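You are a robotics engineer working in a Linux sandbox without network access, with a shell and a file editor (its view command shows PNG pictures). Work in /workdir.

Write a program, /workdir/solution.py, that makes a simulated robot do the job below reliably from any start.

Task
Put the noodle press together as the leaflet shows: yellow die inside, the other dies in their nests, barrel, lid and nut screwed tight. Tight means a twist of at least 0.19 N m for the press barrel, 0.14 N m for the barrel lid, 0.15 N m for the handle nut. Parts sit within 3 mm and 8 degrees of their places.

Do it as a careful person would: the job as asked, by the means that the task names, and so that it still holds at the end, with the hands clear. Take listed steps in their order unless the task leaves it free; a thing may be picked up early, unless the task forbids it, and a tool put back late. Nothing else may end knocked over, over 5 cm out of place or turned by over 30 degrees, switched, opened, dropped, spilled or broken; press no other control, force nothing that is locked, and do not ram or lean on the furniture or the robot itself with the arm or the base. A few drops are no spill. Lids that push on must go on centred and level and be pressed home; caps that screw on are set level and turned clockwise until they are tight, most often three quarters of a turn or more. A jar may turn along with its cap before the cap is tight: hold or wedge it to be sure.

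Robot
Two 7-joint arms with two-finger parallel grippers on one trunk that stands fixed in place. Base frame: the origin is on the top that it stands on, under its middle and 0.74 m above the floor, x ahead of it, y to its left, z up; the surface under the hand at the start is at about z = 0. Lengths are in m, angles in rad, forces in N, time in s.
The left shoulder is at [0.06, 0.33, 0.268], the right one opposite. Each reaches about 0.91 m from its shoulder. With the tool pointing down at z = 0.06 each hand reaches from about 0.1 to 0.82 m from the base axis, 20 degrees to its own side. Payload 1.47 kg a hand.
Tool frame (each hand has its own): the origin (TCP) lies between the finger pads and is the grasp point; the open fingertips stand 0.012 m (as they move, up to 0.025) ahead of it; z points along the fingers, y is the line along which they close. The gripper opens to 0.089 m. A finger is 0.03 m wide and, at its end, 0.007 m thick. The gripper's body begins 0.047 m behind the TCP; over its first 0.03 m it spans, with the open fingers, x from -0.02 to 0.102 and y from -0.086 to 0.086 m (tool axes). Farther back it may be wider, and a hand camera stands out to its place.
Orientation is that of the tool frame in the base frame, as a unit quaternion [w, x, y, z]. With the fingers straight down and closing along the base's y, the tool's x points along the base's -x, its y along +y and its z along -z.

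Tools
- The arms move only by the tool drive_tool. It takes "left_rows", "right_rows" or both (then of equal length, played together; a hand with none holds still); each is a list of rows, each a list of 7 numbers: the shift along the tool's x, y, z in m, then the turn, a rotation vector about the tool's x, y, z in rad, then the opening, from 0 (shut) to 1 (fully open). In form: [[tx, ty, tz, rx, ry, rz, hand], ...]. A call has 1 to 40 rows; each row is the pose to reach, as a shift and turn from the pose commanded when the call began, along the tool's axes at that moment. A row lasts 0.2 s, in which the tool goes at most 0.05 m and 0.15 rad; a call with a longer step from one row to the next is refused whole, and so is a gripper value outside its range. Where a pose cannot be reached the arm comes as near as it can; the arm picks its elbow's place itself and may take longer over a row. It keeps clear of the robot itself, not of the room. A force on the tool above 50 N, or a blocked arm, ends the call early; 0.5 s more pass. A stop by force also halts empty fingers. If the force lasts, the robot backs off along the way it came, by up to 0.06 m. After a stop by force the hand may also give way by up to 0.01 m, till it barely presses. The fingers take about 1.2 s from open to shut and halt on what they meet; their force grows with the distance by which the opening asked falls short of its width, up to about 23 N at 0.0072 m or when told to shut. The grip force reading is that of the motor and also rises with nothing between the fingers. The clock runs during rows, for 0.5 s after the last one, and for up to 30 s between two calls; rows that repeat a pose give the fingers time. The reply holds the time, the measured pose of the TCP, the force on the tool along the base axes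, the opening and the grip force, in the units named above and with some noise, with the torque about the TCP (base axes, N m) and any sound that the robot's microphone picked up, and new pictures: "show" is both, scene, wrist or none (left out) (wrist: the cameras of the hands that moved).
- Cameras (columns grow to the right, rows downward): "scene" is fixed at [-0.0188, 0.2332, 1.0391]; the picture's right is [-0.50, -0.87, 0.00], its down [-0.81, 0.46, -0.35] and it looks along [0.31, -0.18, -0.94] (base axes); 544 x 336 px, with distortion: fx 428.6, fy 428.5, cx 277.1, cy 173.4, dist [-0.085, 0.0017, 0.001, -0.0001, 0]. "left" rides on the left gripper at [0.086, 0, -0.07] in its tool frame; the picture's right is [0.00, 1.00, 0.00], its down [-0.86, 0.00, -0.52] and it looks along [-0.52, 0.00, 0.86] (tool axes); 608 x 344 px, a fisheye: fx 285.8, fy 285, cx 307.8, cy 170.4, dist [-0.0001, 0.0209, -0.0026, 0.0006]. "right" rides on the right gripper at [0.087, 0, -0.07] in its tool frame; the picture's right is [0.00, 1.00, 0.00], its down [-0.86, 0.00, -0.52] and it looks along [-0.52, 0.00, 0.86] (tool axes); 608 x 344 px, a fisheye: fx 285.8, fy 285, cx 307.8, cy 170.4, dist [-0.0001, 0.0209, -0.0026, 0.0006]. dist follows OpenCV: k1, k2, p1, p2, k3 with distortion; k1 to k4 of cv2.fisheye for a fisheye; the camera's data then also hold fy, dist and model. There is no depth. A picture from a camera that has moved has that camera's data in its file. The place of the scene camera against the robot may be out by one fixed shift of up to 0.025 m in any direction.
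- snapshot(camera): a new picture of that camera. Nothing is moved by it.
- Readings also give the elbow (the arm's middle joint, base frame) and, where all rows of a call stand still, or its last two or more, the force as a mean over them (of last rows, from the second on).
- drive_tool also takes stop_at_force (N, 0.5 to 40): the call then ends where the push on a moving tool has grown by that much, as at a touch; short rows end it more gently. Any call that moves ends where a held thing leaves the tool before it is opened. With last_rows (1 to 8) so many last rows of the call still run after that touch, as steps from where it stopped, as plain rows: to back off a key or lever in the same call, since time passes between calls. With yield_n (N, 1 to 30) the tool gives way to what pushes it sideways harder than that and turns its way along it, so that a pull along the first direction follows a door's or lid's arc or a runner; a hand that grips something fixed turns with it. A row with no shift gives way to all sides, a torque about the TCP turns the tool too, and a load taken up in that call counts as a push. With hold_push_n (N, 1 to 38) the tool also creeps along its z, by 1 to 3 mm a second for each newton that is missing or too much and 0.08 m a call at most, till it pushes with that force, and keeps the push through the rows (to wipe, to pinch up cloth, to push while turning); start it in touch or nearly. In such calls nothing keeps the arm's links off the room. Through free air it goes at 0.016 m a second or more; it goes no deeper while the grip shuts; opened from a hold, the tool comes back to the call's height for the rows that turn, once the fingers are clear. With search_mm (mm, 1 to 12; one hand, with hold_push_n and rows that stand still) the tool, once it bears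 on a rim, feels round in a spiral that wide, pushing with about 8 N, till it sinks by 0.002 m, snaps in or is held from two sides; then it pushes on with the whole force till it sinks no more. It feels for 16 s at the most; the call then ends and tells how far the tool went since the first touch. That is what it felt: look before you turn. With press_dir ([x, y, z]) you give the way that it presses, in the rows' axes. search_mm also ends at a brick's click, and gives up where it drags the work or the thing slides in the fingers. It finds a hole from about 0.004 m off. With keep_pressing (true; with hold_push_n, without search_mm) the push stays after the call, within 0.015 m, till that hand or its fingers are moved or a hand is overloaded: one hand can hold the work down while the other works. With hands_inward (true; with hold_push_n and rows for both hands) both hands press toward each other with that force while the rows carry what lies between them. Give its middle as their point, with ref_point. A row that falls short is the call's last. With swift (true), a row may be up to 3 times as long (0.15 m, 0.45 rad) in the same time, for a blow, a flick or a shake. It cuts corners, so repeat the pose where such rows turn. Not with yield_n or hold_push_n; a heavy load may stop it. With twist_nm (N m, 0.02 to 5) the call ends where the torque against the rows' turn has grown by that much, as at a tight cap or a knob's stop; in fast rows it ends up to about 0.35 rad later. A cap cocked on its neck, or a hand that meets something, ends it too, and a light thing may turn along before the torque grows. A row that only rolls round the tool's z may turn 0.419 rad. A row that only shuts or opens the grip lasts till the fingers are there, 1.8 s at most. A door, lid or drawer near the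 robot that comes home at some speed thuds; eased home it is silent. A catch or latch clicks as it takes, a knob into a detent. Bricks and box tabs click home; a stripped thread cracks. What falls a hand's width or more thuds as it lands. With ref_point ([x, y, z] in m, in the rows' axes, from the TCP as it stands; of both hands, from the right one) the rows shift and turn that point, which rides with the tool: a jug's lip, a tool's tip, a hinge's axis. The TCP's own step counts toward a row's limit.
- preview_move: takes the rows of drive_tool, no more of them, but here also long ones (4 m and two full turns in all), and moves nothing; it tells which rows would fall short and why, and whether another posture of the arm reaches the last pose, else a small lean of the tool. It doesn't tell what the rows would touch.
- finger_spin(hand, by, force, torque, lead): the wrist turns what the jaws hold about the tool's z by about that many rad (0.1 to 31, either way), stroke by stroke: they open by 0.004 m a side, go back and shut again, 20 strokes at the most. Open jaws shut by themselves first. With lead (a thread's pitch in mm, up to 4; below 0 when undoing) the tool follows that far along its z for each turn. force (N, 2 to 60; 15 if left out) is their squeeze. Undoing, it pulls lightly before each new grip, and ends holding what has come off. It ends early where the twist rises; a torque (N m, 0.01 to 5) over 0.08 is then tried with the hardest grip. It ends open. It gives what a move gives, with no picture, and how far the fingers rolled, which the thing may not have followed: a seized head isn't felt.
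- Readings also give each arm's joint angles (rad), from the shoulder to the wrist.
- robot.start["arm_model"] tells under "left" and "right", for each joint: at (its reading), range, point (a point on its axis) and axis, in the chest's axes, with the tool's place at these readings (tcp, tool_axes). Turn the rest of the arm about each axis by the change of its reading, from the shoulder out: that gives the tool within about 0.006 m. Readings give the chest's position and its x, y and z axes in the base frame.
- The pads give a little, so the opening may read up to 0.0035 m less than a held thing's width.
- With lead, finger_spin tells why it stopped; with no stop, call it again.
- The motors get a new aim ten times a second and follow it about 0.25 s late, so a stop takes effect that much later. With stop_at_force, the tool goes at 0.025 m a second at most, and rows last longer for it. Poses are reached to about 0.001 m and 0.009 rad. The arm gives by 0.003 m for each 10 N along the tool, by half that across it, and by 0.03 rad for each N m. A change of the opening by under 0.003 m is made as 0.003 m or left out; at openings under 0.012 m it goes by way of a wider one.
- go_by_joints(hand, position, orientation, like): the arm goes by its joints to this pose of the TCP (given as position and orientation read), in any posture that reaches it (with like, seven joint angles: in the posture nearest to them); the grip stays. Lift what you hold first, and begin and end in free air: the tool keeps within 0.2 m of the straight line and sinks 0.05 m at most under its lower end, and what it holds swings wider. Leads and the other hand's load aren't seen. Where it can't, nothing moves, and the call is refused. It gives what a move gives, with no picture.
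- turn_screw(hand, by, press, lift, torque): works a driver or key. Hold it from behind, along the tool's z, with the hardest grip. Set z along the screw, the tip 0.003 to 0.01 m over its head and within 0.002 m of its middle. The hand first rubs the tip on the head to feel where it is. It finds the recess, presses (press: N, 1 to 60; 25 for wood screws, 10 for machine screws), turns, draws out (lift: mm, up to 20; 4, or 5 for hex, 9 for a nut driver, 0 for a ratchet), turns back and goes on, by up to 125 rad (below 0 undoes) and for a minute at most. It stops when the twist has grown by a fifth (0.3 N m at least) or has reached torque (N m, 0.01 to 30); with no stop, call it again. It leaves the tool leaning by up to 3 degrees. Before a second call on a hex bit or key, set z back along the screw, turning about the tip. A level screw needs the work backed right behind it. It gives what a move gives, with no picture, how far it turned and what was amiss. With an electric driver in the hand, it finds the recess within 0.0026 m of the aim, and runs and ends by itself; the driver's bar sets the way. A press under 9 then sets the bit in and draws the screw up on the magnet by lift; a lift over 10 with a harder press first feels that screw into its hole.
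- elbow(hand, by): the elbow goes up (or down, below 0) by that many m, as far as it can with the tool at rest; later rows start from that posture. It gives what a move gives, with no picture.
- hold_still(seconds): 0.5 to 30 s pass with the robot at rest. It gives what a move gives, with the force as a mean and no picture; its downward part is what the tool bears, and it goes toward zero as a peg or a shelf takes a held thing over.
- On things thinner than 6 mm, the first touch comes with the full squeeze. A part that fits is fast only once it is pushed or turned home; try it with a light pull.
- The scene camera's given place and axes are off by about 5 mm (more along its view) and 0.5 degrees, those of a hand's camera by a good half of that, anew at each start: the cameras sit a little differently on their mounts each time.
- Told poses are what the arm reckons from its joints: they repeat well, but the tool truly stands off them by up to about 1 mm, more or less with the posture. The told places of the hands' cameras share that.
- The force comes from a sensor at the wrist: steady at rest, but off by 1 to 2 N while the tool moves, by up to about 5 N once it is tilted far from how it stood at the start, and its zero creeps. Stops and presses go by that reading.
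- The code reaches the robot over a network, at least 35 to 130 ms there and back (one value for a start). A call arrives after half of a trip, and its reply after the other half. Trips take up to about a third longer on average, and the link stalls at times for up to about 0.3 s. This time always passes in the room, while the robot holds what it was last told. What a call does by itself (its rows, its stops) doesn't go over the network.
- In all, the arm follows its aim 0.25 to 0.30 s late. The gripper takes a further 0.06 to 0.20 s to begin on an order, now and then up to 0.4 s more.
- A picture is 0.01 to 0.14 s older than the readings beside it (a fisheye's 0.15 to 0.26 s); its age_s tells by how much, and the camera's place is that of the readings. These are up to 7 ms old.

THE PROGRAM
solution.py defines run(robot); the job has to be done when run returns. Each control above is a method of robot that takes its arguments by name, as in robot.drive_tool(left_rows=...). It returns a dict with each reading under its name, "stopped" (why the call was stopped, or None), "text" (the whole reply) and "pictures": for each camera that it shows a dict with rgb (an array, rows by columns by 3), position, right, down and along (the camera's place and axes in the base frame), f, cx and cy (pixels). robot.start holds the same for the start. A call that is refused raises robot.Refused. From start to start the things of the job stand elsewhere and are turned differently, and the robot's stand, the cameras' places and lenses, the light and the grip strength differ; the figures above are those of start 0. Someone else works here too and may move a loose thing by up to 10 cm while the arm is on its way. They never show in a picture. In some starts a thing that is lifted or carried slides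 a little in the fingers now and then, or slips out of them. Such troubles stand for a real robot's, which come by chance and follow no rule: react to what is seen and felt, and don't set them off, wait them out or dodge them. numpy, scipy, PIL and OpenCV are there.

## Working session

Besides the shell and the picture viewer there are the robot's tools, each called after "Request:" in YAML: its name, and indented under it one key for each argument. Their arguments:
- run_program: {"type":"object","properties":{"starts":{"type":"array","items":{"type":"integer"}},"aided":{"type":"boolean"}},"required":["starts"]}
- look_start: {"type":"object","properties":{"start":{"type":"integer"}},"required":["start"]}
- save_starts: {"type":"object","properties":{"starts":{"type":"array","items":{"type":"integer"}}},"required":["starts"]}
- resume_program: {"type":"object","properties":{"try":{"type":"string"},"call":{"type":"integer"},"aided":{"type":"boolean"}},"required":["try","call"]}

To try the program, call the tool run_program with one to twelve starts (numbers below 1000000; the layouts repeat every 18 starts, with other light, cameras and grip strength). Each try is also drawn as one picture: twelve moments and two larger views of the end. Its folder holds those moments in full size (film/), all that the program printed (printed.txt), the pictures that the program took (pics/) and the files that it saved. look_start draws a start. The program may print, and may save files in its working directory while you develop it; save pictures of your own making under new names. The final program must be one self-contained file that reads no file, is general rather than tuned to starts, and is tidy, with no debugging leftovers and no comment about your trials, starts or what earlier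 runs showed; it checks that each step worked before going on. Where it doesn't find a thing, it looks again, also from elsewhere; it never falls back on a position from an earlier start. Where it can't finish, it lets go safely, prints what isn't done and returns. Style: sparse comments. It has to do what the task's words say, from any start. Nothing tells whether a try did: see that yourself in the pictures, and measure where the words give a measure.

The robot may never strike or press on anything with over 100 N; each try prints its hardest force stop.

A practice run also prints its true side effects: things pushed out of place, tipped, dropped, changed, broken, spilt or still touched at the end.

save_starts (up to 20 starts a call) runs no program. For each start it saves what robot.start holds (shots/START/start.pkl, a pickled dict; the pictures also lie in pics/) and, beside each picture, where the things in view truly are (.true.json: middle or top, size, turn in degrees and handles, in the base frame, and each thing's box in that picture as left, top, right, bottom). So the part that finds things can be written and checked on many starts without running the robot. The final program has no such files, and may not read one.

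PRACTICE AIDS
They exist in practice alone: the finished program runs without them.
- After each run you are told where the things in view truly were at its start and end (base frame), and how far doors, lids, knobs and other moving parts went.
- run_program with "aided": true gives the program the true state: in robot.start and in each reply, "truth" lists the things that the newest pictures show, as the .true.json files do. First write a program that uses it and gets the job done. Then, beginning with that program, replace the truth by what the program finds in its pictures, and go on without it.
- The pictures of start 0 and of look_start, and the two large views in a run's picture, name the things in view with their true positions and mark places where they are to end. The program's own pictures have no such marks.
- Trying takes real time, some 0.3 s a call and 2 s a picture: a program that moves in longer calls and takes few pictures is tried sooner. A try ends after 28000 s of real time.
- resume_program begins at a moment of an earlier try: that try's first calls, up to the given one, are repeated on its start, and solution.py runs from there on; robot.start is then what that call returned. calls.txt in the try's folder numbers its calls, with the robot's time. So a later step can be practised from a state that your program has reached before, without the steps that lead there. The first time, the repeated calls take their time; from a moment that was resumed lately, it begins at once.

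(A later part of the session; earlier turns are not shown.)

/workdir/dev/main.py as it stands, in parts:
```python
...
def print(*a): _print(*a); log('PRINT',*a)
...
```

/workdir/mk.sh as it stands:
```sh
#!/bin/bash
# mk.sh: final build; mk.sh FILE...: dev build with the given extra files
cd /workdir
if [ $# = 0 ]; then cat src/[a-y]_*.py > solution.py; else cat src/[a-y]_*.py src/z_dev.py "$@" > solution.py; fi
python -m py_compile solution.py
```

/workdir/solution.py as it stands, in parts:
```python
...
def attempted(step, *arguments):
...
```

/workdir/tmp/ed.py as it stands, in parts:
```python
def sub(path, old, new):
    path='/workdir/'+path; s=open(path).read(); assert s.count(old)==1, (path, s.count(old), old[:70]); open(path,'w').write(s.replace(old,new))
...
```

```bash
cd /workdir && sed -n 290,520p src/f_job.py; cat dev/main.py src/z_dev.py dev/drop.py; cat lg.sh; cat tmp/ed.py
```

```text
            self.pick(part, spot, grip)
            if not rest:
                return spot.hand
            self.put_down(part, rest)
        raise Trouble(f"no hand gets at the {part.name}")

    def set_aside(self, hand, part):
        """Put down what the hand holds."""
        grip = self.held[hand][1]
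        rest = self.detour(part, self.tool(hand) @ grip, [(Spot(hand, *[None] * 4, 0, 0), grip)])[3]
        if not rest:
            raise Trouble(f"there is no place to put the {part.name} down")
        self.put_down(part, rest)

    def sight_press(self, views, part, blockers):
        """Correct the place of the press from views of where this part goes; tells whether it shows plainly."""
        T = self.target(part, part.entry)
        shape = placed([s for name in self.press if name != part.name for s in placed(SHAPES[name], self.things[name])], inverse(T))
        seen, support = best_fit(shape, [T], views, (0.002, 0.002, 0, 0, 0, 0.01), blockers)
        if support > PLAIN_SIGHT:
            self.things.update({name: seen @ inverse(T) @ self.things[name] for name in self.press})
        return support > PLAIN_SIGHT

    def sight_grip(self, hand, part, view):
        """The pose of the part in a hand that points down; it may have slid, but not upward."""
        tool = self.tool(hand)
        held = tool @ self.held[hand][1]
        T, support = best_fit(part.shape, [held], [view], (0.0006, 0.0003, 0.002, 0.002, 0.003, 0.04), axes=tool[:3, :3])
        if support < PLAIN_SIGHT:
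            self.doubt(f"the {part.name} has slid in the fingers", 2)
        return raised(T, min((held - T)[2, 3], 0))

    def insert(self, hand, part):
        spots = self.seats(part, hand, self.held[hand][1])
        if not spots:
            raise Trouble(f"the {hand} hand cannot bring the {part.name} to its place")
        self.go(spots[0])
        if self.line(hand, raised(spots[0].goal, part.entry + 0.03 - part.stop), touch=10):
            raise Trouble(f"the {part.name} met something over the press")
        view = self.look(hand)
        T = self.sight_grip(hand, part, view)
        if not self.sight_press([view], part, placed(part.shape, T)):
            self.doubt(PRESS_MOVED, 1)
        target = aligned(self.target(part, part.stop), T, part.period)
        goal = target @ inverse(pose(*T[:3, 3], yaw_of(T))) @ self.tool(hand)
        self.line(hand, raised(goal, part.entry - part.stop + 0.008), touch=8)
        for searches in itertools.count():
            self.line(hand, raised(goal, -0.004), 0.003, touch=4)
            high = self.tool(hand)[2, 3] - goal[2, 3]
            if high < part.play:
                break
            if searches > 2 * (part is HANDLE):
                raise Trouble(f"the {part.name} does not go in")
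            if part is HANDLE and high < 0.02:
                self.find_square(hand)
            else:
                self.drive(hand, np.zeros((2, 6)), hold_push_n=5, search_mm=3)
            goal[:2, 3] = self.tool(hand)[:2, 3]
        self.line(hand, raised(self.aim[hand], 0.001))
        self.release(hand, part, self.target(part, part.stop if part.lead else part.home))
        self.withdraw(hand)

    def find_square(self, hand):
        """Turn the handle, pressing lightly, till it has passed a square's quarter turn; then turn it back with the plunger."""
        before = self.aim[hand]
        self.drive(hand, np.outer(np.arange(1, 41), (0, 0, 0, 0, 0, 0.042)), hold_push_n=3)
        self.line(hand, shifted(before, self.tool(hand)[:3, 3] - before[:3, 3]))

    def seen_in_place(self, part, height, views):
        """The part's pose, if the views show it in its place with its foot at this height."""
        if views and self.sight_press(views, part, placed(part.shape, self.target(part, height))):
            target, blockers = self.target(part, height), self.solids([part.name])
            T, support = best_fit(part.shape, [target], views, (0.0015, 0.0015, 0, 0, 0, 0.04), blockers)
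            if support * np.sqrt(tint(part.name, T, views, blockers)) > part.shows and norm((T - target)[:2, 3]) < 0.005:
                self.things[part.name] = target
                if part.name not in self.press:
                    self.press.append(part.name)
                return T
        return None

    def check(self, hand, part, height):
        T = self.seen_in_place(part, height, [self.look(hand)])
        if T is None:
            if part.name in self.press:
                self.press.remove(part.name)
            raise Trouble(f"the {part.name} does not seem to sit in its place")
        return T

    def turners(self, part, hands=HANDS, others=None):
        grip = part.grips(np.eye(4), [0])[0]
        return best_of(spot for hand in hands for spot in self.seats(part, hand, grip, others))

    def holds(self, headings):
        """The best pair of spots: one hand takes an end of the handle, level and along a heading, and the other the nut."""
        axis = self.target(HANDLE, HANDLE.home + 0.008)[:3, 3]
        tools = np.array([downward(axis, heading, -PI / 2) @ pose(z=-0.063) for heading in headings])
        costs = 0.3 * (np.abs(wrap(headings - yaw_of(self.things["stand"]), PI)) > 0.01)
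        load, pairs = load_of(0.05), []
        for hold in best_of(s for hand in HANDS for s in self.spots(hand, tools, -0.06 * tools[:, :3, 2], load, ["handle", "nut"], costs)):
            if len(pairs) < 4:
                others = self.body(hold.hand, hold.way, load)
                pairs += [(hold, turner) for turner in self.turners(NUT, [other(hold.hand)], others)[:1]]
        if not pairs:
            raise Trouble("no hand can hold the handle")
        return min(pairs, key=lambda pair: pair[0].cost + pair[1].cost)

    def choose_handle_turn(self):
        turn = turns(24)
        self.handle_turn = turn[self.holds(yaw_of(self.things["stand"]) + turn)[0].index] % PI

    def stroke(self, hand, angle, **options):
        """Turn what is between the jaws clockwise, and roll back with them open; tells whether the twist ended it."""
        before = self.aim[hand]
        stopped = self.call("finger_spin", hand=hand, by=angle, force=20, **options)
        self.aim[hand], self.opening[hand] = self.tool(hand), self.width(hand)
        self.line(hand, raised(before, self.aim[hand][2, 3] - before[2, 3]))
        if stopped and "twist" not in stopped:
            raise Trouble(f"turning failed: {stopped}")
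        return bool(stopped)

    def tighten(self, part):
        hold, spot = self.holds(yaw_of(self.things["handle"]) + turns(2)) if part is NUT else (None, None)
        spot = spot or next(iter(self.turners(part)), None)
        if not spot:
            raise Trouble(f"no hand can turn the {part.name}")
        hand = spot.hand
        if hold:
            self.jaws(hold.hand, 0.05)
            self.go(hold)
            if self.line(hold.hand, hold.goal, 0.005, touch=6) or self.jaws(hold.hand, HANDLE.shut) < 0.02:
                raise Trouble("the fingers did not close on the handle")
        self.withdraw(hand)
        self.jaws(hand, part.open)
        self.go(spot)
        T = self.check(hand, part, self.things[part.name][2, 3])
        if self.line(hand, shifted(spot.goal, T[:3, 3] - (*spot.goal[:2, 3], part.stop + 0.006)), 0.005, touch=6):
            raise Trouble(f"the fingers met something on the way to the {part.name}")
        sink = part.lead / 1000 * STROKE / (2 * PI)
        for _ in range(int((part.stop - part.home) / sink) + 8):
            if self.stroke(hand, STROKE, torque=part.twist, lead=part.lead) and self.stroke(hand, 1.0, torque=part.twist, lead=part.lead):
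                break
            self.things[part.name] = self.target(part, max(self.things[part.name][2, 3] - sink, part.home))
        else:
            raise Trouble(f"the {part.name} does not get tight")
        if hold:
            self.jaws(hold.hand, 0.05)
            self.withdraw(hold.hand)
            if self.handle_turn > 0.1:
                for _ in range(2):
                    self.stroke(hand, self.handle_turn / 2)
                self.handle_turn = 0.0
                self.things["handle"] = self.target(HANDLE, HANDLE.home)
        self.withdraw(hand)
        self.check(hand, part, part.home)

    def let_go(self, part):
        """Free both hands, and get them clear."""
        for hand in HANDS:
            if self.way_out[hand] is not None and not self.held[hand]:
                self.jaws(hand, max(part.open, self.width(hand) + 0.008 * (part is NUT)))
            self.withdraw(hand)
        for hand in HANDS:
            if self.held[hand]:
                self.set_aside(hand, part)

    def search(self, part):
        """Look for a part in its place, round where it was, and then everywhere."""
        name, views = part.name, []
        if name in self.things:
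            last, place = self.things[name][:3, 3], self.target(part, part.home + part.length)[:3, 3]
            if name in self.handled and norm((last - place)[:2]) < 0.1:
                views = self.views_round(place, (max(place[2], part.entry) + 0.11,) * 3)
                for height in (part.stop, part.home) if part.lead else (part.home,):
                    if self.seen_in_place(part, height, views) is not None:
                        return
            views += self.views_round(last, (0.27 + last[2] / 2,) * 4)
        untouched = name not in self.handled and self.attempt < 3
        self.find_again(name, [self.find_moved] * untouched + [self.find_fallen], views)

    def mount(self, part):
        """One attempt at a step of the leaflet; a later one first sets right what went wrong."""
        in_hand = any(self.held.values())
        if self.attempt:
            self.let_go(part)
        if PRESS_MOVED in self.doubts[-1:]:
            self.find_press()
            self.doubts.append(None)
        if part.name not in self.things or self.attempt and not in_hand and part.name not in self.press:
            self.search(part)
        if part.name not in self.press:
            if part is HANDLE:
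                self.choose_handle_turn()
            hand = self.fetch(part)
            self.insert(hand, part)
            self.check(hand, part, part.stop if part.lead else part.home)
        if part.lead:
            self.tighten(part)

    def work(self):
        self.survey([part.name for part in PARTS])
        for part in PARTS:
            self.doubts, self.tried = [], []
            for self.attempt in range(12):
                if attempted(self.mount, part):
                    self.done.append(part.name)
                    break
            else:
                return self.let_go(part)


def attempted(step, *arguments):
    try:
        step(*arguments)
    except (Trouble, ValueError) as trouble:
        print(trouble)
        return False
    return True


def run(robot):
    job = Job(robot)
    attempted(job.work)
    for hand in 2 * HANDS:
        attempted(job.park, hand)
    missing = [part.name for part in PARTS if part.name not in job.done]
    print("not done: " + ", ".join(missing) if missing else "the press is put together")

LAST={}
Part.middle=lambda p,T: middle_of(p.name,T)
_fit=fit
def fit(*a,**k):
    r=_fit(*a,**k); LAST['fit']=r; return r
def vec(A,B):
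    v=np.r_[1000*(B[:3,3]-A[:3,3]),np.degrees(Rotation.from_matrix(B[:3,:3]@A[:3,:3].T).as_rotvec())]; return v.round(1).tolist()
_free=free_fit
def free_fit(name,T,views,b):
    r=_free(name,T,views,b)
    if sys._getframe(1).f_code.co_name=='find_fallen': log('  CLOSE'.strip(),name,f's={r[0]:.2f}',len(views),middle_of(name,r[1]).round(3),f'tilt {np.degrees(tilt_of(r[1])):.0f}','up' if right_way_up(name,r[1],views) else 'over')
    return r
_tint=tint
def tint(*a):
    LAST['tint']=_tint(*a); return LAST['tint']
import sys
_print=print
def print(*a): _print(*a); log('PRINT',*a)
class Dev(Job):
    def tr(s,n):
        t=s.robot.truth.get(n); return f"true={t['centre']} z={t['foot_top_z']} yaw={t['yaw']} tilt={t.get('tilt')}" if t else ''
    def err(s,n,T):
        t=s.robot.truth.get(n)
        if not t: return ''
        p=[p for p in PARTS if p.name==n]; m=p[0].middle(T) if p else T[:3,3]
        return f"err={(1000*(m-t['centre']))[:2].round(1).tolist()} z={1000*T[2,3]:.1f}/{1000*t['foot_top_z'][0]:.0f} tilt={np.degrees(tilt_of(T)):.1f}/{t.get('tilt')} yaw={np.degrees(yaw_of(T)):.0f}/{t['yaw']:.0f}"
    def note(s,tag):
        s.robot.tag=tag
        pickle.dump(dict(n=s.robot.n,meta=tag,things=dict(s.things),held=dict(s.held),mounts={h:m.copy() for h,m in s.mounts.items()},press=list(s.press)),s.robot.g); s.robot.g.flush()
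    def survey(s,names):
        s.robot.tag='survey'; super().survey(names); s.note('surveyed')
        for n,T in s.things.items(): log('FOUND',n,s.err(n,T))
    def mount(s,p): log('=====' if not s.attempt else '--- again',p.name,f'call {s.robot.n} cpu {time.process_time():.0f}'); s.note('place '+p.name); return super().mount(p)
    def search(s,p):
        s.note('search '+p.name)
        try: return super().search(p)
        finally: log('SEARCH',p.name,s.err(p.name,s.things[p.name]) if p.name in s.things else '',p.name in s.press); s.note('searched '+p.name)
    def tighten(s,p): log('===== tighten',p.name,f'call {s.robot.n}'); s.note('tighten '+p.name); return super().tighten(p)
    def pick(s,p,spot,grip): log('PICK',p.name,spot.hand,f'{spot.cost:.1f} lean {np.degrees(np.arccos(np.clip(-spot.goal[2,2],-1,1))):.0f}'); s.picking=p; return super().pick(p,spot,grip)
    def put_down(s,p,spot): log('PUT',p.name,f'{spot.cost:.1f}',spot.goal[:3,3]); return super().put_down(p,spot)
    def sight(s,h,p):
        s.note('sight '+p.name)
        try: return super().sight(h,p)
        finally: log('SIGHT',p.name,s.err(p.name,s.things[p.name]) if p.name in s.things else '',f"s={LAST['fit'][1]:.2f}")
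    def insert(s,h,p):
        s.robot.tag='insert '+p.name; return super().insert(h,p)
    def sight_grip(s,h,p,v):
        s.note('grip '+p.name); g=s.held[h][1]; r=super().sight_grip(h,p,v); F=LAST['fit']; t=s.tool(h)
        fr=best_fit(p.shape,[t@g],[v],(0.004,0.0003,0.004,0.003,0.1,0.05),axes=t[:3,:3])
        tr=s.robot.truth[p.name]; sl=1000*(carry(inverse(t),np.array([tr['centre']]))[0]-s.true_grip)
        log('GRIP',p.name,s.err(p.name,F[0]),f"s={F[1]:.2f}",'ch',vec(g,inverse(t)@F[0])[:1],f'free s={fr[1]:.2f}',np.array(vec(g,inverse(t)@fr[0]))[[0,2,4]].tolist(),'slide',sl.round(0).tolist()); return r
    def jaws(s,h,w):
        r=super().jaws(h,w)
        if getattr(s,'picking',None) and w<s.picking.width: s.true_grip=carry(inverse(s.tool(h)),np.array([s.robot.truth[s.picking.name]['centre']]))[0]; s.picking=None
        return r
    def sight_press(s,v,p,b):
        T=s.target(p,0); r=super().sight_press(v,p,b); log('PRESS',s.err('stand',s.things['stand']),f"s={LAST['fit'][1]:.2f}",'change',vec(T,s.target(p,0))[:2],'axis',s.target(p,0)[:2,3]); return r
    def check(s,h,p,z):
        s.robot.tag='check '+p.name; s.note('check '+p.name)
        return super().check(h,p,z)
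    def seen_in_place(s,p,z,views):
        try: return super().seen_in_place(p,z,views)
        finally: log('CHECK',p.name,s.err(p.name,LAST['fit'][0]),f"s={LAST['fit'][1]*LAST.get('tint',0)**.5:.2f}",'off',vec(s.target(p,z),LAST['fit'][0])[:2],s.tr(p.name))
_run=run
def run(robot):
    global Job
    spy=Spy(robot); spy.g=open('meta.pkl','wb'); Job=Dev
    try: _run(spy)
    except Exception: print('CRASH',traceback.format_exc()[-600:]); log(traceback.format_exc())


import pickle, time, traceback
LOG=open('log.txt','w')
def log(*a): LOG.write(' '.join(map(str,a))+'\n'); LOG.flush()
np.set_printoptions(precision=4,suppress=True,linewidth=200)
NAMES={'press stand':'stand','thin noodle die':'yellow die','flat noodle die':'green die','thick noodle die':'orange die','wide noodle die':'blue die','die holder':'holder','barrel gasket':'gasket','press plunger':'plunger','buffer ring':'buffer ring','press handle':'handle','press barrel':'barrel','barrel lid':'lid','handle nut':'nut','leaflet':'leaflet','wooden rest':'rest'}
def true_pose(t):
    n=NAMES[t['name']]; a=np.radians(t['yaw']); x,y,z=t['centre']
    if n=='barrel' and t['foot_top_z'][1]-t['foot_top_z'][0]<0.07: return pose(x,y,z,a,PI/2)@pose(z=-0.04)
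    return pose(x,y,t['foot_top_z'][0],a)
class Spy:
    def __init__(s,robot):
        s.r=robot; s.Refused=robot.Refused; s.start=robot.start; s.n=0; s.truth={}; s.tag=''; s.f=open('views.pkl','wb'); s.note(s.start)
        pickle.dump({k:v for k,v in s.start.items() if k!='pictures'},s.f)
    def note(s,r):
        for t in r.get('truth') or []:
            if t['name'] in NAMES: s.truth[NAMES[t['name']]]=t
    def __getattr__(s,m):
        def f(**kw):
            s.n+=1; h=kw.get('hand') or ('left' if 'left_rows' in kw else 'right')
            try: r=getattr(s.r,m)(**kw)
            except s.Refused as e: log(f'#{s.n} {m} REFUSED {e}'); raise
            s.note(r)
            if h+'_position' in r:
                o={k:v for k,v in kw.items() if k not in('hand','position','orientation','like','left_rows','right_rows')}
                dq=f" dq={np.abs(np.array(kw['like'])-r[h+'_joint angles']).max():.3f}" if 'like' in kw else ''
                if 'like' in kw and np.abs(np.array(kw['like'])-r[h+'_joint angles']).max()>0.2: dq+=f" like={np.round(kw['like'],2).tolist()} got={np.round(r[h+'_joint angles'],2).tolist()}"
                snd=[l for l in r['text'].split('\n') if l.startswith(('sound','fingers rolled','heard'))or 'thud' in l or 'crack' in l or 'felt' in l or 'first touch' in l]
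                log(f"#{s.n} {m[:5]} {h[0]} t={r['t']} p={r[h+'_position']} F={r[h+'_ft_force']} w={r[h+'_grip_width']} g={r[h+'_grasp_force']} q7={r[h+'_joint angles'][6]} Tz={r[h+'_torque'][2]}{dq} {o or ''} {(r['stopped'] or '').replace('the force on the tool changed by as much as was asked; the commanded pose','FORCE')[:150]} {snd or ''}")
            if r.get('pictures'):
                pickle.dump(dict(n=s.n,tag=s.tag,state={k:v for k,v in r.items() if k not in('text','truth')},truth=dict(s.truth),seen=[NAMES.get(t['name']) for t in r.get('truth') or []]),s.f); s.f.flush()
            return r
        return f

class Drop(Dev):
    def work(s):
        s.survey([p.name for p in PARTS]); s.press_doubted=False
        seed=int(abs(s.things['stand'][0,3])*1e5); rng=np.random.default_rng(seed)
        built={0:0,1:4,2:6,3:7}[int(os.environ.get('B',seed%4))]
        log('built',built)
        for k,p in enumerate(PARTS):
            try:
                if k<built:
                    for s.attempt in range(2):
                        if k in(4,5):
                            if attempted(lambda: s.insert(s.fetch(p),p)): s.press.append(p.name); break
                        elif attempted(s.mount,p): break
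                    continue
                log('===== drop',p.name); s.attempt=1
                t=s.robot.truth[p.name]
                if norm(p.middle(s.things[p.name])[:2]-t['centre'][:2])>0.01: s.search(p)
                src=s.things[p.name][:3,3].copy()
                try: h=s.fetch(p)
                except Trouble as e:
                    print(e); s.let_go(p); s.search(p); h=s.fetch(p)
                g=s.held[h][1]; dst=s.target(p,0)[:3,3]; u=rng.choice([0.0,0.4,0.6,0.75,0.85,0.93,1.0]) if p is not GASKET else rng.choice([0.03,0.8,0.97])
                xy=src+(dst-src)*u+rng.normal(size=3)*0.003
                z=max(rng.uniform(0.15,0.2),max(s.things[n][2,3]+[q.length for q in PARTS if q.name==n][0] for n in s.press[1:])+0.04 if built else 0)
                sp=s.spots(h,[pose(*xy[:2],z,a)@inverse(g) for a in turns(8)],np.zeros(3),s.load(h))
                s.go(sp[0]); v=(dst-src)/norm(dst-src)*rng.uniform(0.0,0.03)*(u<0.9); v=v@s.aim[h][:3,:3]; w=rng.uniform(-0.12,0.12)*(u<0.9)
                s.held[h]=None; o=s.opening[h]/MAX_WIDTH; big=min((p.width+0.012)/MAX_WIDTH,1)
                s.call('drive_tool',**{h+'_rows':[[*map(float,v*(i-1)*(i>1)),0,0,w*i,big] for i in range(1,5)]}); s.aim[h]=s.tool(h); s.way_out[h]=None; s.opening[h]=big*MAX_WIDTH
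                s.things[p.name]=pose(*xy[:2]); s.jaws(h,0)
                s.note('dropped '+p.name)
                s.views_round(xy,(0.27+0.1*(built>6),)*4)
                t=s.robot.truth[p.name]; log('DROP',p.name,f'u={u} from',xy[:2].round(3),f'z={z:.2f}',t['centre'],t['foot_top_z'],'tilt',t['tilt'],'yaw',t['yaw'],'in stand frame',carry(inverse(s.things['stand']),np.array([t['centre']]))[0].round(3))
                T=pose(0,0,0,np.radians(t['yaw']),np.radians(t['tilt'])); s.things[p.name]=shifted(T,t['centre']-p.middle(T))
            except Trouble as e:
                print(e); attempted(s.let_go,p)
Dev=Drop
import os
#!/bin/bash
# lg.sh RUN [from-regex [to-regex]] : compact log without call lines ; CALLS=1 to include
f=runs/$1/log.txt
if [ -n "$2" ]; then sed -n "/$2/,/${3:-NOPE}/p" $f; else cat $f; fi | { if [ -z "$CALLS" ]; then grep -v "^#"; else cat; fi; } | grep -v -e FOUND -e '^  ' -e Traceback | sed -e 's/ z=-\?0.0\/0 tilt=0.0\/0//' -e 's/ true=.*//' -e 's/, /,/g' -e "s/'stop_at_force'/sf/" -e 's/ axis .*//' -e 's/ now lies on the row.*//' | cut -c1-${W:-170}
def sub(path, old, new):
    path='/workdir/'+path; s=open(path).read(); assert s.count(old)==1, (path, s.count(old), old[:70]); open(path,'w').write(s.replace(old,new))
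def between(path, a, b, new):
    path='/workdir/'+path; s=open(path).read(); i=s.index(a); j=s.index(b,i+1) if b else len(s); open(path,'w').write(s[:i]+new+s[j:])
A,V,W,D,E,F=('src/'+n+'.py' for n in('a_geom','c_vision','c_wfind','d_rig','e_scene','f_job'))
```

```bash
cd /workdir && cp -r src /tmp/src_0945 && cat tmp/k1.py && cat tmp/env.py && cat tmp/k3.py
```

```text
exec(open('/workdir/tmp/env.py').read())
from layouts import truth
import traceback
def things(k):
    T={NAMES[n]:true_pose(t) for n,t in truth(k).items() if n in NAMES}
    if k==14 and 'holder' not in T: T['holder']=pose(0.079,-0.099,0,np.radians(135))
    if 'rest' not in T: T['rest']=pose(*T['gasket'][:2,3],0,yaw_of(T['gasket']))
    T['gasket']=aligned(T['gasket'],T['rest'],0)
    return T
class KJob(Job):
    def look(s,h): return None
    def sight(s,h,p): return s.things[p.name]
    def sight_press(s,*a): return True
    def sight_grip(s,h,p,v): return s.tool(h)@s.held[h][1]
    def check(s,h,p,z):
        s.things[p.name]=s.target(p,z)
        if p.name not in s.press: s.press.append(p.name)
        return s.target(p,z)
    def survey(s,names):
        s.things=things(s.k); s.walls=placed(BEHIND_LEAFLET,s.things['leaflet']); s.choose_parks()
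        s.spread=Delaunay([T[:2,3] for T in s.things.values()]+[a.base for a in s.arms.values()])
        for h in HANDS: s.robot.put(h,s.parks[h][0]); s.state=s.robot.s; s.aim[h]=s.tool(h)
    def jaws(s,h,w):
        s.robot.floor[h]=s.grabbing if w<s.grabbing else 0
        return super().jaws(h,w)
    grabbing=0
    def pick(s,p,spot,grip):
        s.grabbing=p.width; s.out.append(f"{p.name.split()[0]}:{spot.hand[0]}{spot.cost:.1f}"+(f"/{np.degrees(np.arccos(-spot.goal[2,2])):.0f}" if spot.goal[2,2]>-0.99 else ''))
        super().pick(p,spot,grip)
    def begin_sweep(s,n,a,b,w,c):
        s.grabbing=0; r=super().begin_sweep(n,a,b,w,c); s.out.append(f'sweep {r.hand} {r.cost:.1f} {(b-a)[r.index,:3,3].round(3)}' if r else 'no sweep'); return r
    def put_down(s,p,spot): s.out.append(f'>{spot.cost:.1f}{spot.goal[:2,3].round(2)}'); super().put_down(p,spot)
    def holds(s,h):
        s.grabbing=0.024
        r=super().holds(h); s.out.append(f'hold {r[0].hand[0]}{r[0].cost:.1f}+{r[1].cost:.1f} {np.degrees(h[r[0].index]-yaw_of(s.things["stand"])):.0f}'); return r
    def insert(s,h,p):
        s.out.append('@%.1f'%min([x.cost for x in s.seats(p,h,s.held[h][1])]+[99])); super().insert(h,p)
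    def route(s,h,g):
        t=time.process_time()
        try: return super().route(h,g)
        finally:
            if time.process_time()-t>3: s.out.append('[route %.0fs]'%(time.process_time()-t))
    def mount(s,p):
        try: super().mount(p)
        except Trouble as e:
            s.out.append(f'!!{p.name}: {e}!!'); s.things[p.name]=s.target(p,p.home); s.held=dict.fromkeys(HANDS); s.press.append(p.name)
class K2(Kin):
    def __init__(s,k): super().__init__(k); s.floor=dict.fromkeys(HANDS,0)
    def drive_tool(s,**kw):
        r=super().drive_tool(**kw); h='left' if 'left_rows' in kw else 'right'; r[h+'_grip_width']=max(r[h+'_grip_width'],s.floor[h]); r['stopped']=None; return r
    def go_by_joints(s,**kw): r=super().go_by_joints(**kw); r['stopped']=None; return r
    def finger_spin(s,**kw): s.s=dict(s.s,stopped='twist'); return s.s
if __name__=='__main__':
  for k in map(int,sys.argv[1:]):
    j=KJob(K2(k)); j.k=k; j.out=[]; t=time.process_time()
    try: j.work(); [attempted(j.park,h) for h in 2*HANDS]
    except Trouble as e: j.out.append('FAIL '+str(e))
    except Exception: traceback.print_exc()
    print(k,f'{time.process_time()-t:.0f}s n={j.robot.n}',' '.join(j.out),flush=True)
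import pickle,time,json,glob,sys
sys.path.insert(0,'/workdir')
import os
for f in sorted(glob.glob('/workdir/src/[a-y]_*.py')): exec(compile(open(f).read(),f,'exec'))
Part.middle=lambda p,T: middle_of(p.name,T)
np.set_printoptions(precision=3,suppress=True,linewidth=150)
NAMES={'press stand':'stand','thin noodle die':'yellow die','flat noodle die':'green die','thick noodle die':'orange die','wide noodle die':'blue die','die holder':'holder','barrel gasket':'gasket','press plunger':'plunger','buffer ring':'buffer ring','press handle':'handle','press barrel':'barrel','barrel lid':'lid','handle nut':'nut','leaflet':'leaflet','wooden rest':'rest'}
def true_pose(t):
    n=NAMES[t['name']]; a=np.radians(t['yaw']); x,y,z=t['centre']
    if n=='barrel' and t['foot_top_z'][1]-t['foot_top_z'][0]<0.07: return pose(x,y,z,a,PI/2)@pose(z=-0.04)
    return pose(x,y,t['foot_top_z'][0],a)
class Fake:
    Refused=RuntimeError
    def __init__(s,k): s.start=pickle.load(open(f'/workdir/shots/{k}/start.pkl','rb'))
class Kin:
    """kinematic stand-in for the robot"""
    Refused=RuntimeError
    def __init__(s,k):
        s.start=pickle.load(open(f'/workdir/shots/{k}/start.pkl','rb')); s.s=dict(s.start); s.s['pictures']={}; s.n=0
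        s.arms={h:Arm(s.start['arm_model'][h],np.array([0,0,0.268])) for h in HANDS}
    def put(s,h,q):
        T=s.arms[h].forward(np.array([q]))[0][0]; s.s=dict(s.s); s.n+=1
        s.s[h+'_joint angles']=list(q); s.s[h+'_position']=T[:3,3].tolist(); s.s[h+'_orientation']=np.roll(Rotation.from_matrix(T[:3,:3]).as_quat(),1).tolist(); return s.s
    def go_by_joints(s,hand,position,orientation,like): return s.put(hand,like)
    def drive_tool(s,left_rows=None,right_rows=None,**kw):
        h='left' if left_rows else 'right'; a=s.arms[h]; q=np.array([s.s[h+'_joint angles']]); T=a.forward(q)[0][0]
        for r in left_rows or right_rows: q,_=a.follow((T@from_vector(np.array(r[:6])))[None],q)
        s.s[h+'_grip_width']=r[6]*MAX_WIDTH; return s.put(h,q[0])
def records(run):
    f=open(glob.glob(f'/workdir/runs/{run}/views.pkl')[0],'rb'); start=pickle.load(f); out=[]
    try:
        while 1: out.append(pickle.load(f))
    except EOFError: pass
    return start,out
def sheet(ims,cols,out='/workdir/tmp/a.png'):
    H=max(i.shape[0] for i in ims);W=max(i.shape[1] for i in ims)
    ims=[cv2.copyMakeBorder(np.ascontiguousarray(i),0,H-i.shape[0],0,W-i.shape[1],0) for i in ims]
    while len(ims)%cols: ims.append(np.zeros_like(ims[0]))
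    cv2.imwrite(out,np.vstack([np.hstack(ims[j:j+cols]) for j in range(0,len(ims),cols)])[...,::-1])
class Rec:
    def __init__(s,st): s.start=st
def load(run,tags=None):
    st,R=records(run); r=Scene(Rec(st)); V=[]
    for x in R:
        if tags and x['tag'] not in tags: continue
        r.state=x['state']
        for h,p in x['state']['pictures'].items():
            if h not in HANDS: continue
            v=r.view(h)
            v.hand,v.tag,v.rgb,v.tool,v.truth,v.n,v.width=h,x['tag'],p['rgb'],r.tool(h),{n:true_pose(t) for n,t in x['truth'].items()},x['n'],r.width(h); V.append(v)
    return r,V
def draw(v,solids,k=2,crop=True,blockers=(),gamma=0.8,pad=25,mask=False):
    im=(255*np.clip(v.rgb/np.percentile(v.rgb,99),0,1)**gamma).astype(np.uint8)
    if mask: im[v.range<FAR]//=2; im[v.range<FAR,2]+=100
    im=cv2.resize(im,None,fx=k,fy=k,interpolation=cv2.INTER_CUBIC if k>1 else cv2.INTER_AREA); U=[]
    for s in solids:
        P,uv,n=trace(v,s,blockers); U.append(uv)
        for p in (uv+0.5)*k-0.5: cv2.circle(im,tuple(np.round(p*16).astype(int).tolist()),8 if k<3 else 14,(0,255,0),-1,cv2.LINE_AA,4)
    U=np.vstack(U) if U else []
    if crop and len(U):
        a=np.maximum((U.min(0)-pad)*k,0).astype(int); b=((U.max(0)+pad)*k).astype(int); im=im[a[1]:b[1],a[0]:b[0]]
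    return im[::-1,::-1]

RUNS=['019_start3','020_start21','020_start18','020_start2','020_start10']+[f'022_start{k}' for k in(37,40,41,42,43,52,53)]

def metas(run):
    f=open(glob.glob(f'/workdir/runs/{run}/meta.pkl')[0],'rb'); out=[]
    try:
        while 1: out.append(pickle.load(f))
    except EOFError: pass
    return out
def loadm(run):
    """scene, views (with calibrated mounts), metas"""
    M=metas(run); st,R=records(run); r=Scene(Rec(st))
    if M:
        for h in HANDS: r.mounts[h][:]=M[0]['mounts'][h]
    V=[]
    for x in R:
        r.state=x['state']
        for h,p in x['state']['pictures'].items():
            if h not in HANDS: continue
            v=r.view(h)
            v.hand,v.tag,v.rgb,v.tool,v.truth,v.n,v.width=h,x['tag'],p['rgb'],r.tool(h),{n:true_pose(t) for n,t in x['truth'].items()},x['n'],r.width(h); v.raw=x['truth']; V.append(v)
    return r,V,M
import sys; args=sys.argv[1:]; __name__='x'
exec(open('/workdir/tmp/k1.py').read()); PART={p.name:p for p in PARTS}
for run,name,m,t,T in pickle.load(open(f'tmp/fell{args[0]}.pkl','rb')):
    if T is None or (args[1:] and run[-2:]+name.split()[0] not in args): continue
    if t['tilt']<1 and t['foot_top_z'][0]<0.002: continue
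    if name=='barrel' and t['foot_top_z'][0]<0.002: continue
    k=int(run[-2:])%18; j=KJob(K2(k)); j.k=k; j.out=[]; j.survey([]); j.things=dict(m['things']); j.press=list(m['press'])
    if abs(wrap(tilt_of(T)-np.radians(t['tilt'])))>1.5: T=T@flip(name)
    if name not in DIES+('nut',) and not right_way_up(name,T,[]): T=T@flip(name)
    if heights_of(name,T).min()<0.004 and abs(wrap(tilt_of(T),PI/2))<0.1: T=settled(name,T,middle_of(name,T))
    j.things[name]=T; t0=time.process_time()
    for j.attempt in range(1,4):
        try: j.fetch(PART[name]); break
        except Trouble as e: j.out.append('FAIL')
    print(run[-2:],name,'tilt',round(np.degrees(tilt_of(T))),t['tilt'],carry(inverse(j.things['stand']),middle_of(name,T)[None])[0].round(3),' '.join(j.out),f'{time.process_time()-t0:.0f}s',flush=True)
```

```bash
cd /workdir && export OMP_NUM_THREADS=1 && (timeout 550 python tmp/k1.py 0 1 2 3 4 5 6 7 8 > /tmp/k1a.txt 2>&1 & timeout 550 python tmp/k1.py 9 10 11 12 13 14 15 16 17 > /tmp/k1b.txt 2>&1; wait); cat /tmp/k1a.txt /tmp/k1b.txt | cut -c1-520
```

```text
0 77s n=341 green:r0.4 @0.6 orange:r0.3 @1.0 blue:r1.0/22 >0.2[0.37 0.24] blue:r0.3 @0.7 holder:l0.2 @0.5 yellow:r0.3 @0.9 gasket:l2.8 @2.7 barrel:l0.6/52 >0.4[ 0.28 -0.24] barrel:l0.1 @0.1 plunger:l0.0 @0.5 lid:l0.9/22 >0.2[ 0.28 -0.27] lid:l0.2 @0.5 buffer:r1.0/22 >0.5[ 0.16 -0.03] buffer:l0.4 @0.5 hold l0.9+0.4 15 handle:l0.3 @1.1 nut:l0.3 @0.5 hold l0.9+0.5 15
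1 98s n=308 green:r0.3 @0.8 orange:l0.3 @1.1 blue:r0.4 @0.7 holder:l0.2 @0.4 yellow:l0.5 @0.9 gasket:r2.3 @2.9 barrel:r2.8 >4.2[ 0.4  -0.51] barrel:r0.7/52 >0.2[ 0.4  -0.51] barrel:r0.1 @0.3 plunger:r0.0 @0.6 lid:r0.2 @0.6 buffer:r1.3 @0.6 hold r0.7+0.4 0 handle:r0.5 @1.0 nut:r0.4 @0.6 hold r0.7+0.5 0
2 77s n=312 green:l0.3 @0.6 orange:r0.4 @1.8 blue:l0.3 @0.6 holder:l0.2 @0.7 yellow:l1.1 @0.9 gasket:l2.3 @2.7 barrel:r0.5/52 >0.3[ 0.46 -0.27] barrel:r0.1 @0.9 plunger:r1.1/37 >0.1[ 0.43 -0.27] plunger:r0.1 @1.0 lid:l0.3 @0.4 buffer:r0.4 @0.9 hold l0.9+0.7 105 handle:r0.6 @1.4 nut:r0.3 @0.8 hold l0.9+0.8 -255 [route 5s] [route 5s]
3 58s n=322 green:r0.4 @0.6 orange:r1.1/22 >0.3[ 0.16 -0.  ] orange:r0.5 @1.0 blue:l0.3 @1.1 holder:l0.2 @0.5 yellow:r0.3 @0.9 gasket:l3.4 @2.7 barrel:r0.6/52 >0.2[ 0.31 -0.12] barrel:l0.0 @0.1 plunger:l1.4/50 >0.1[ 0.32 -0.12] plunger:l0.0 @0.5 lid:l0.3 @0.5 buffer:r0.6 @0.5 hold l0.9+0.4 45 handle:r0.3 @1.2 nut:l0.3 @0.5 hold l0.9+0.5 45
4 62s n=315 green:l0.3 @0.6 orange:l0.8 @1.0 blue:l0.3 @0.6 holder:r0.2 @0.7 yellow:r0.3 @1.2 gasket:r2.3 @2.9 barrel:r2.6/22 >0.8[ 0.43 -0.32] barrel:r0.1 @0.2 plunger:r0.3 @0.6 lid:l0.8/22 >0.2[ 0.43 -0.3 ] lid:r0.3 @0.6 buffer:r0.7 @0.6 hold r0.8+0.4 165 handle:r0.4 @1.2 nut:l0.4 @0.5 hold r0.8+0.5 165
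5 83s n=369 green:l0.4 @0.7 orange:r0.3 @1.0 blue:r0.3 @0.7 holder:l1.5/37 >0.3[0.37 0.27] holder:r0.3 @0.4 yellow:l0.3 @1.0 gasket:l2.4 @2.8 barrel:r1.2/52 >0.3[ 0.32 -0.12] barrel:l0.0 @0.1 plunger:l0.1 @0.5 lid:l0.9/22 >0.2[ 0.31 -0.12] lid:l0.2 @0.5 buffer:l0.8/22 >0.3[ 0.31 -0.12] [route 16s] buffer:l0.3 @0.5 hold l0.9+0.4 60 handle:r0.5 @0.9 nut:l0.3 @0.5 hold l0.9+0.5 -300
6 55s n=327 green:l0.3 @0.6 orange:l0.4 @1.0 blue:r0.3 @0.7 holder:r0.2 @0.4 yellow:r0.3 @0.9 gasket:l2.7 @2.7 barrel:l1.3/37 >0.3[ 0.17 -0.  ] barrel:r0.2 @0.1 plunger:r0.0 @0.5 lid:l0.6/22 >0.2[ 0.19 -0.03] lid:l0.3 @0.4 buffer:l0.3 @0.5 hold r0.8+0.4 135 handle:r1.2/22 >0.6[ 0.28 -0.33] handle:l0.6 @1.2 nut:r0.5 @0.5 hold r0.8+0.5 135
9 65s n=295 green:l0.3 @0.6 orange:l0.7/22 >0.2[ 0.28 -0.24] orange:l0.3 @1.0 blue:l0.4 @0.6 holder:r0.2 @0.4 yellow:r0.3 @0.9 gasket:r2.3 @2.7 barrel:r0.5/52 >0.3[ 0.58 -0.21] barrel:r0.0 @0.1 plunger:r0.2 @0.5 lid:r0.2 @0.5 buffer:r1.2 @0.5 hold r0.8+0.4 105 handle:r0.3 @1.0 nut:r0.4 @0.5 hold r0.8+0.5 105
10 69s n=301 green:r0.6 @0.6 orange:l0.5 @1.2 blue:l1.0/22 >0.3[0.37 0.45] blue:l0.5 @0.7 holder:l1.4/37 >0.3[0.37 0.48] holder:l0.3 @0.5 yellow:l0.3 @1.0 gasket:l2.6 @2.8 barrel:r1.7/22 >0.8[0.17 0.  ] barrel:r0.2 @0.1 plunger:l0.0 @0.5 lid:l0.2 @0.5 buffer:r0.3 @0.6 hold l0.8+0.5 300 handle:l0.5 @0.9 nut:l0.3 @0.5 hold l0.8+0.6 300
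11 64s n=308 green:l0.3 @0.6 orange:l0.3 @1.0 blue:r0.3 @0.7 holder:r0.6/22 >0.1[0.43 0.15] holder:r0.1 @0.4 yellow:l0.4 @0.9 gasket:r2.3 @2.7 barrel:r2.1/22 >0.8[ 0.37 -0.43] barrel:r0.3 @0.1 plunger:r0.2 @0.5 lid:r0.2 @0.5 buffer:r0.4 @0.5 hold l0.9+0.4 225 handle:l0.3 @1.2 nut:r0.9 @0.5 hold l0.9+0.5 225
12 65s n=293 green:r0.3 @0.7 orange:l0.4 @1.0 blue:l0.3 @0.6 holder:r0.2 @0.6 yellow:l0.4 @0.9 gasket:r2.3 @2.8 barrel:r1.5/22 >0.8[ 0.43 -0.55] barrel:r0.1 @0.2 plunger:r0.0 @0.6 lid:r1.1/22 >0.2[ 0.28 -0.6 ] lid:r0.4 @0.6 buffer:r0.3 @0.6 hold r0.6+0.4 0 handle:r0.9 @0.9 nut:r2.4 @0.6 hold r0.6+0.5 0
13 99s n=308 green:r0.3 @0.6 orange:r1.8 @1.0 blue:r0.3 @0.7 holder:l0.6 @0.4 yellow:r0.3 @0.9 gasket:l2.4 @2.7 barrel:l1.4/22 >4.2[ 0.34 -0.21] barrel:l0.5/52 >0.3[ 0.37 -0.21] barrel:l0.0 @0.1 plunger:r0.0 @0.5 lid:l0.2 @0.4 buffer:l0.4 @0.5 hold r0.7+0.4 180 handle:r0.4 @0.8 nut:l0.3 @0.5 hold r0.7+0.5 180
14 95s n=343 green:l0.7 @0.6 [route 9s] orange:l0.6 @1.0 blue:r0.8/22 >0.2[0.19 0.03] blue:l0.6 @0.6 holder:l0.4 @0.4 yellow:l0.6 @0.9 gasket:r2.4 @3.3 barrel:r2.1/22 >0.7[ 0.38 -0.  ] barrel:l0.1 @0.1 plunger:r0.0 @0.8 lid:r0.2 @0.8 buffer:r0.5 @0.8 hold r0.9+0.4 45 handle:r0.3 @1.4 nut:r1.1 @0.7 hold r0.8+0.5 45
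```

```bash
cd /workdir && python - <<'E'
exec(open('tmp/ed.py').read())
sub(F,'''    except (Trouble, ValueError) as trouble:
        print(trouble)''','''    except Exception as trouble:
        print(trouble if isinstance(trouble, Trouble) else repr(trouble))''')
sub('dev/main.py','_run=run\n','''def attempted(step,*a):
    try: step(*a)
    except Trouble as e: print(e); return False
    except Exception: print('CRASH',traceback.format_exc()[-500:]); return False
    return True
_run=run
''')
E
./mk.sh && wc solution.py
```

```text
 1765 10801 89360 solution.py
```

Request:
run_program:
  starts: [26,49,58,35]

```text
start 26: the program ran to its end; ended at 1464 s after 525 calls; force stops 0; side effects: none; picture: runs/034_start26/film.png
truly, at the start (base frame, m): press stand middle [0.281, 0.013, 0.04], turned 60.0 degrees; thin noodle die middle [0.104, 0.167, 0.005], turned 134.0 degrees; flat noodle die middle [0.342, 0.532, 0.005], turned -151.0 degrees; thick noodle die middle [0.236, 0.272, 0.005], turned 172.0 degrees; wide noodle die middle [0.552, 0.373, 0.005], turned 97.0 degrees; die holder middle [0.232, 0.423, 0.015], turned 163.0 degrees; barrel gasket middle [0.348, 0.331, 0.017], turned -104.0 degrees; press plunger middle [0.387, -0.251, 0.066], turned 173.0 degrees; buffer ring middle [0.189, -0.198, 0.006], turned 172.0 degrees; press handle middle [0.242, -0.34, 0.008], turned 17.0 degrees; press barrel middle [0.473, -0.039, 0.028], turned 111.0 degrees; barrel lid middle [0.398, -0.373, 0.009], turned -1.0 degrees; handle nut middle [0.324, -0.233, 0.009], turned 51.0 degrees; wooden rest middle [0.348, 0.331, 0.007], turned -104.0 degrees; leaflet middle [0.657, 0.069, 0.133], turned -89.0 degrees
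truly, at the end (base frame, m): press stand middle [0.281, 0.013, 0.04], turned 60.0 degrees; flat noodle die middle [0.292, -0.067, 0.015], turned -25.0 degrees; thick noodle die middle [0.324, -0.011, 0.015], turned 100.0 degrees; wide noodle die middle [0.355, 0.045, 0.015], turned 44.0 degrees; die holder middle [0.249, 0.032, 0.079], turned -120.0 degrees; buffer ring middle [0.248, 0.032, 0.177], turned -140.0 degrees; press handle middle [0.248, 0.032, 0.195], turned 60.0 degrees; press barrel middle [0.249, 0.032, 0.126], turned -142.0 degrees; barrel lid middle [0.249, 0.032, 0.162], turned -126.0 degrees; handle nut middle [0.248, 0.032, 0.211], turned 51.0 degrees
the holder is not where it was
the gasket does not seem to sit in its place
the press is put together

start 49: the program ran to its end; ended at 1507 s after 530 calls; force stops 0; side effects: none; picture: runs/034_start49/film.png
truly, at the start (base frame, m): press stand middle [0.41, 0.03, 0.04], turned -71.0 degrees; thin noodle die middle [0.243, 0.147, 0.005], turned 163.0 degrees; flat noodle die middle [0.322, 0.266, 0.005], turned 147.0 degrees; thick noodle die middle [0.236, 0.349, 0.005], turned 43.0 degrees; wide noodle die middle [0.426, 0.21, 0.005], turned 107.0 degrees; die holder middle [0.257, 0.552, 0.015], turned 130.0 degrees; barrel gasket middle [0.448, 0.438, 0.017], turned -113.0 degrees; press plunger middle [0.559, -0.301, 0.066], turned 123.0 degrees; buffer ring middle [0.245, -0.046, 0.006], turned 55.0 degrees; press handle middle [0.437, -0.397, 0.008], turned -97.0 degrees; press barrel middle [0.464, -0.149, 0.028], turned 14.0 degrees; barrel lid middle [0.221, -0.142, 0.009], turned -41.0 degrees; handle nut middle [0.244, -0.234, 0.009], turned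 -81.0 degrees; leaflet middle [0.658, 0.039, 0.133], turned -91.0 degrees; wooden rest middle [0.448, 0.438, 0.007], turned -113.0 degrees
truly, at the end (base frame, m): press stand middle [0.41, 0.03, 0.04], turned -71.0 degrees; flat noodle die middle [0.343, 0.075, 0.015], turned 116.0 degrees; thick noodle die middle [0.364, 0.014, 0.015], turned -7.0 degrees; wide noodle die middle [0.385, -0.047, 0.015], turned 65.0 degrees; die holder middle [0.445, 0.043, 0.079], turned 109.0 degrees; buffer ring middle [0.445, 0.043, 0.177], turned 137.0 degrees; press handle middle [0.445, 0.043, 0.195], turned 109.0 degrees; press barrel middle [0.445, 0.043, 0.126], turned 157.0 degrees; barrel lid middle [0.445, 0.043, 0.162], turned -176.0 degrees; handle nut middle [0.445, 0.043, 0.211], turned 148.0 degrees
the holder is not where it was
the yellow die does not seem to sit in its place
the press is put together

start 58: the program ran to its end; ended at 1483 s after 510 calls; force stops 0; side effects: none; picture: runs/034_start58/film.png
truly, at the start (base frame, m): press stand middle [0.257, -0.144, 0.04], turned -19.0 degrees; thin noodle die middle [0.246, 0.265, 0.005], turned 47.0 degrees; flat noodle die middle [0.447, -0.089, 0.005], turned 145.0 degrees; thick noodle die middle [0.188, 0.066, 0.005], turned -106.0 degrees; wide noodle die middle [0.486, 0.003, 0.005], turned 140.0 degrees; die holder middle [0.301, 0.067, 0.015], turned 175.0 degrees; barrel gasket middle [0.35, 0.252, 0.017], turned -93.0 degrees; press plunger middle [0.243, -0.562, 0.066], turned 165.0 degrees; buffer ring middle [0.35, -0.419, 0.006], turned -38.0 degrees; press handle middle [0.472, -0.495, 0.008], turned 94.0 degrees; press barrel middle [0.356, -0.51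, 0.028], turned -135.0 degrees; barrel lid middle [0.188, -0.32, 0.009], turned 51.0 degrees; handle nut middle [0.305, -0.305, 0.009], turned 60.0 degrees; leaflet middle [0.652, -0.212, 0.133], turned -93.0 degrees
truly, at the end (base frame, m): press stand middle [0.257, -0.144, 0.04], turned -19.0 degrees; flat noodle die middle [0.181, -0.169, 0.015], turned 11.0 degrees; thick noodle die middle [0.241, -0.19, 0.015], turned 42.0 degrees; wide noodle die middle [0.302, -0.211, 0.015], turned 52.0 degrees; die holder middle [0.269, -0.108, 0.079], turned -20.0 degrees; buffer ring middle [0.269, -0.108, 0.177], turned 106.0 degrees; press handle middle [0.269, -0.108, 0.195], turned 161.0 degrees; press barrel middle [0.269, -0.108, 0.126], turned 85.0 degrees; barrel lid middle [0.269, -0.108, 0.162], turned 177.0 degrees; handle nut middle [0.269, -0.108, 0.211], turned -81.0 degrees
the press is put together

start 35: the program ran to its end; ended at 1734 s after 636 calls; force stops 0; side effects: none; picture: runs/034_start35/film.png
truly, at the start (base frame, m): press stand middle [0.374, -0.18, 0.04], turned 28.0 degrees; thin noodle die middle [0.414, 0.341, 0.005], turned -77.0 degrees; flat noodle die middle [0.501, 0.068, 0.005], turned 135.0 degrees; thick noodle die middle [0.237, 0.086, 0.005], turned -25.0 degrees; wide noodle die middle [0.459, 0.178, 0.005], turned 66.0 degrees; die holder middle [0.359, 0.038, 0.015], turned 145.0 degrees; barrel gasket middle [0.284, 0.201, 0.017], turned -73.0 degrees; press plunger middle [0.295, -0.499, 0.066], turned 39.0 degrees; buffer ring middle [0.176, -0.463, 0.006], turned 151.0 degrees; press handle middle [0.538, -0.543, 0.008], turned 17.0 degrees; press barrel middle [0.21, -0.391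, 0.028], turned -11.0 degrees; barrel lid middle [0.144, -0.163, 0.009], turned -40.0 degrees; handle nut middle [0.143, -0.254, 0.009], turned 141.0 degrees; leaflet middle [0.636, -0.213, 0.133], turned -93.0 degrees; wooden rest middle [0.284, 0.201, 0.007], turned -73.0 degrees
truly, at the end (base frame, m): press stand middle [0.374, -0.18, 0.04], turned 28.0 degrees; flat noodle die middle [0.34, -0.254, 0.015], turned -144.0 degrees; thick noodle die middle [0.397, -0.224, 0.015], turned 22.0 degrees; wide noodle die middle [0.453, -0.193, 0.015], turned -20.0 degrees; die holder middle [0.356, -0.147, 0.079], turned 27.0 degrees; buffer ring middle [0.356, -0.147, 0.177], turned -105.0 degrees; press handle middle [0.356, -0.147, 0.195], turned 28.0 degrees; press barrel middle [0.356, -0.147, 0.126], turned 85.0 degrees; barrel lid middle [0.356, -0.147, 0.162], turned 167.0 degrees; handle nut middle [0.356, -0.147, 0.211], turned 71.0 degrees
a viewpoint was left out: the right arm left its way (None)
the blue die is not where it was
the press is put together
```

```bash
cd /workdir && cp solution.py /workdir/tmp/solution_034.py; ls runs/034_start49 runs/034_start49/film | head -40; ls runs/034_start49/pics | wc -l; sed -n 1,5p runs/034_start49/calls.txt | cut -c1-250; cat runs/034_start49/printed.txt
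```

```text
runs/034_start49:
calls.txt
film
film.png
pics
printed.txt
solution.py

runs/034_start49/film:
00_0s.png
01_44s.png
02_101s.png
03_168s.png
04_240s.png
05_329s.png
06_509s.png
07_715s.png
08_901s.png
09_1067s.png
10_1326s.png
11_1507s.png
176
1 2.1 s drive_tool
2 3.5 s drive_tool
3 4.3 s drive_tool
4 6.3 s drive_tool
5 7.9 s drive_tool
the holder is not where it was
the yellow die does not seem to sit in its place
the press is put together
```

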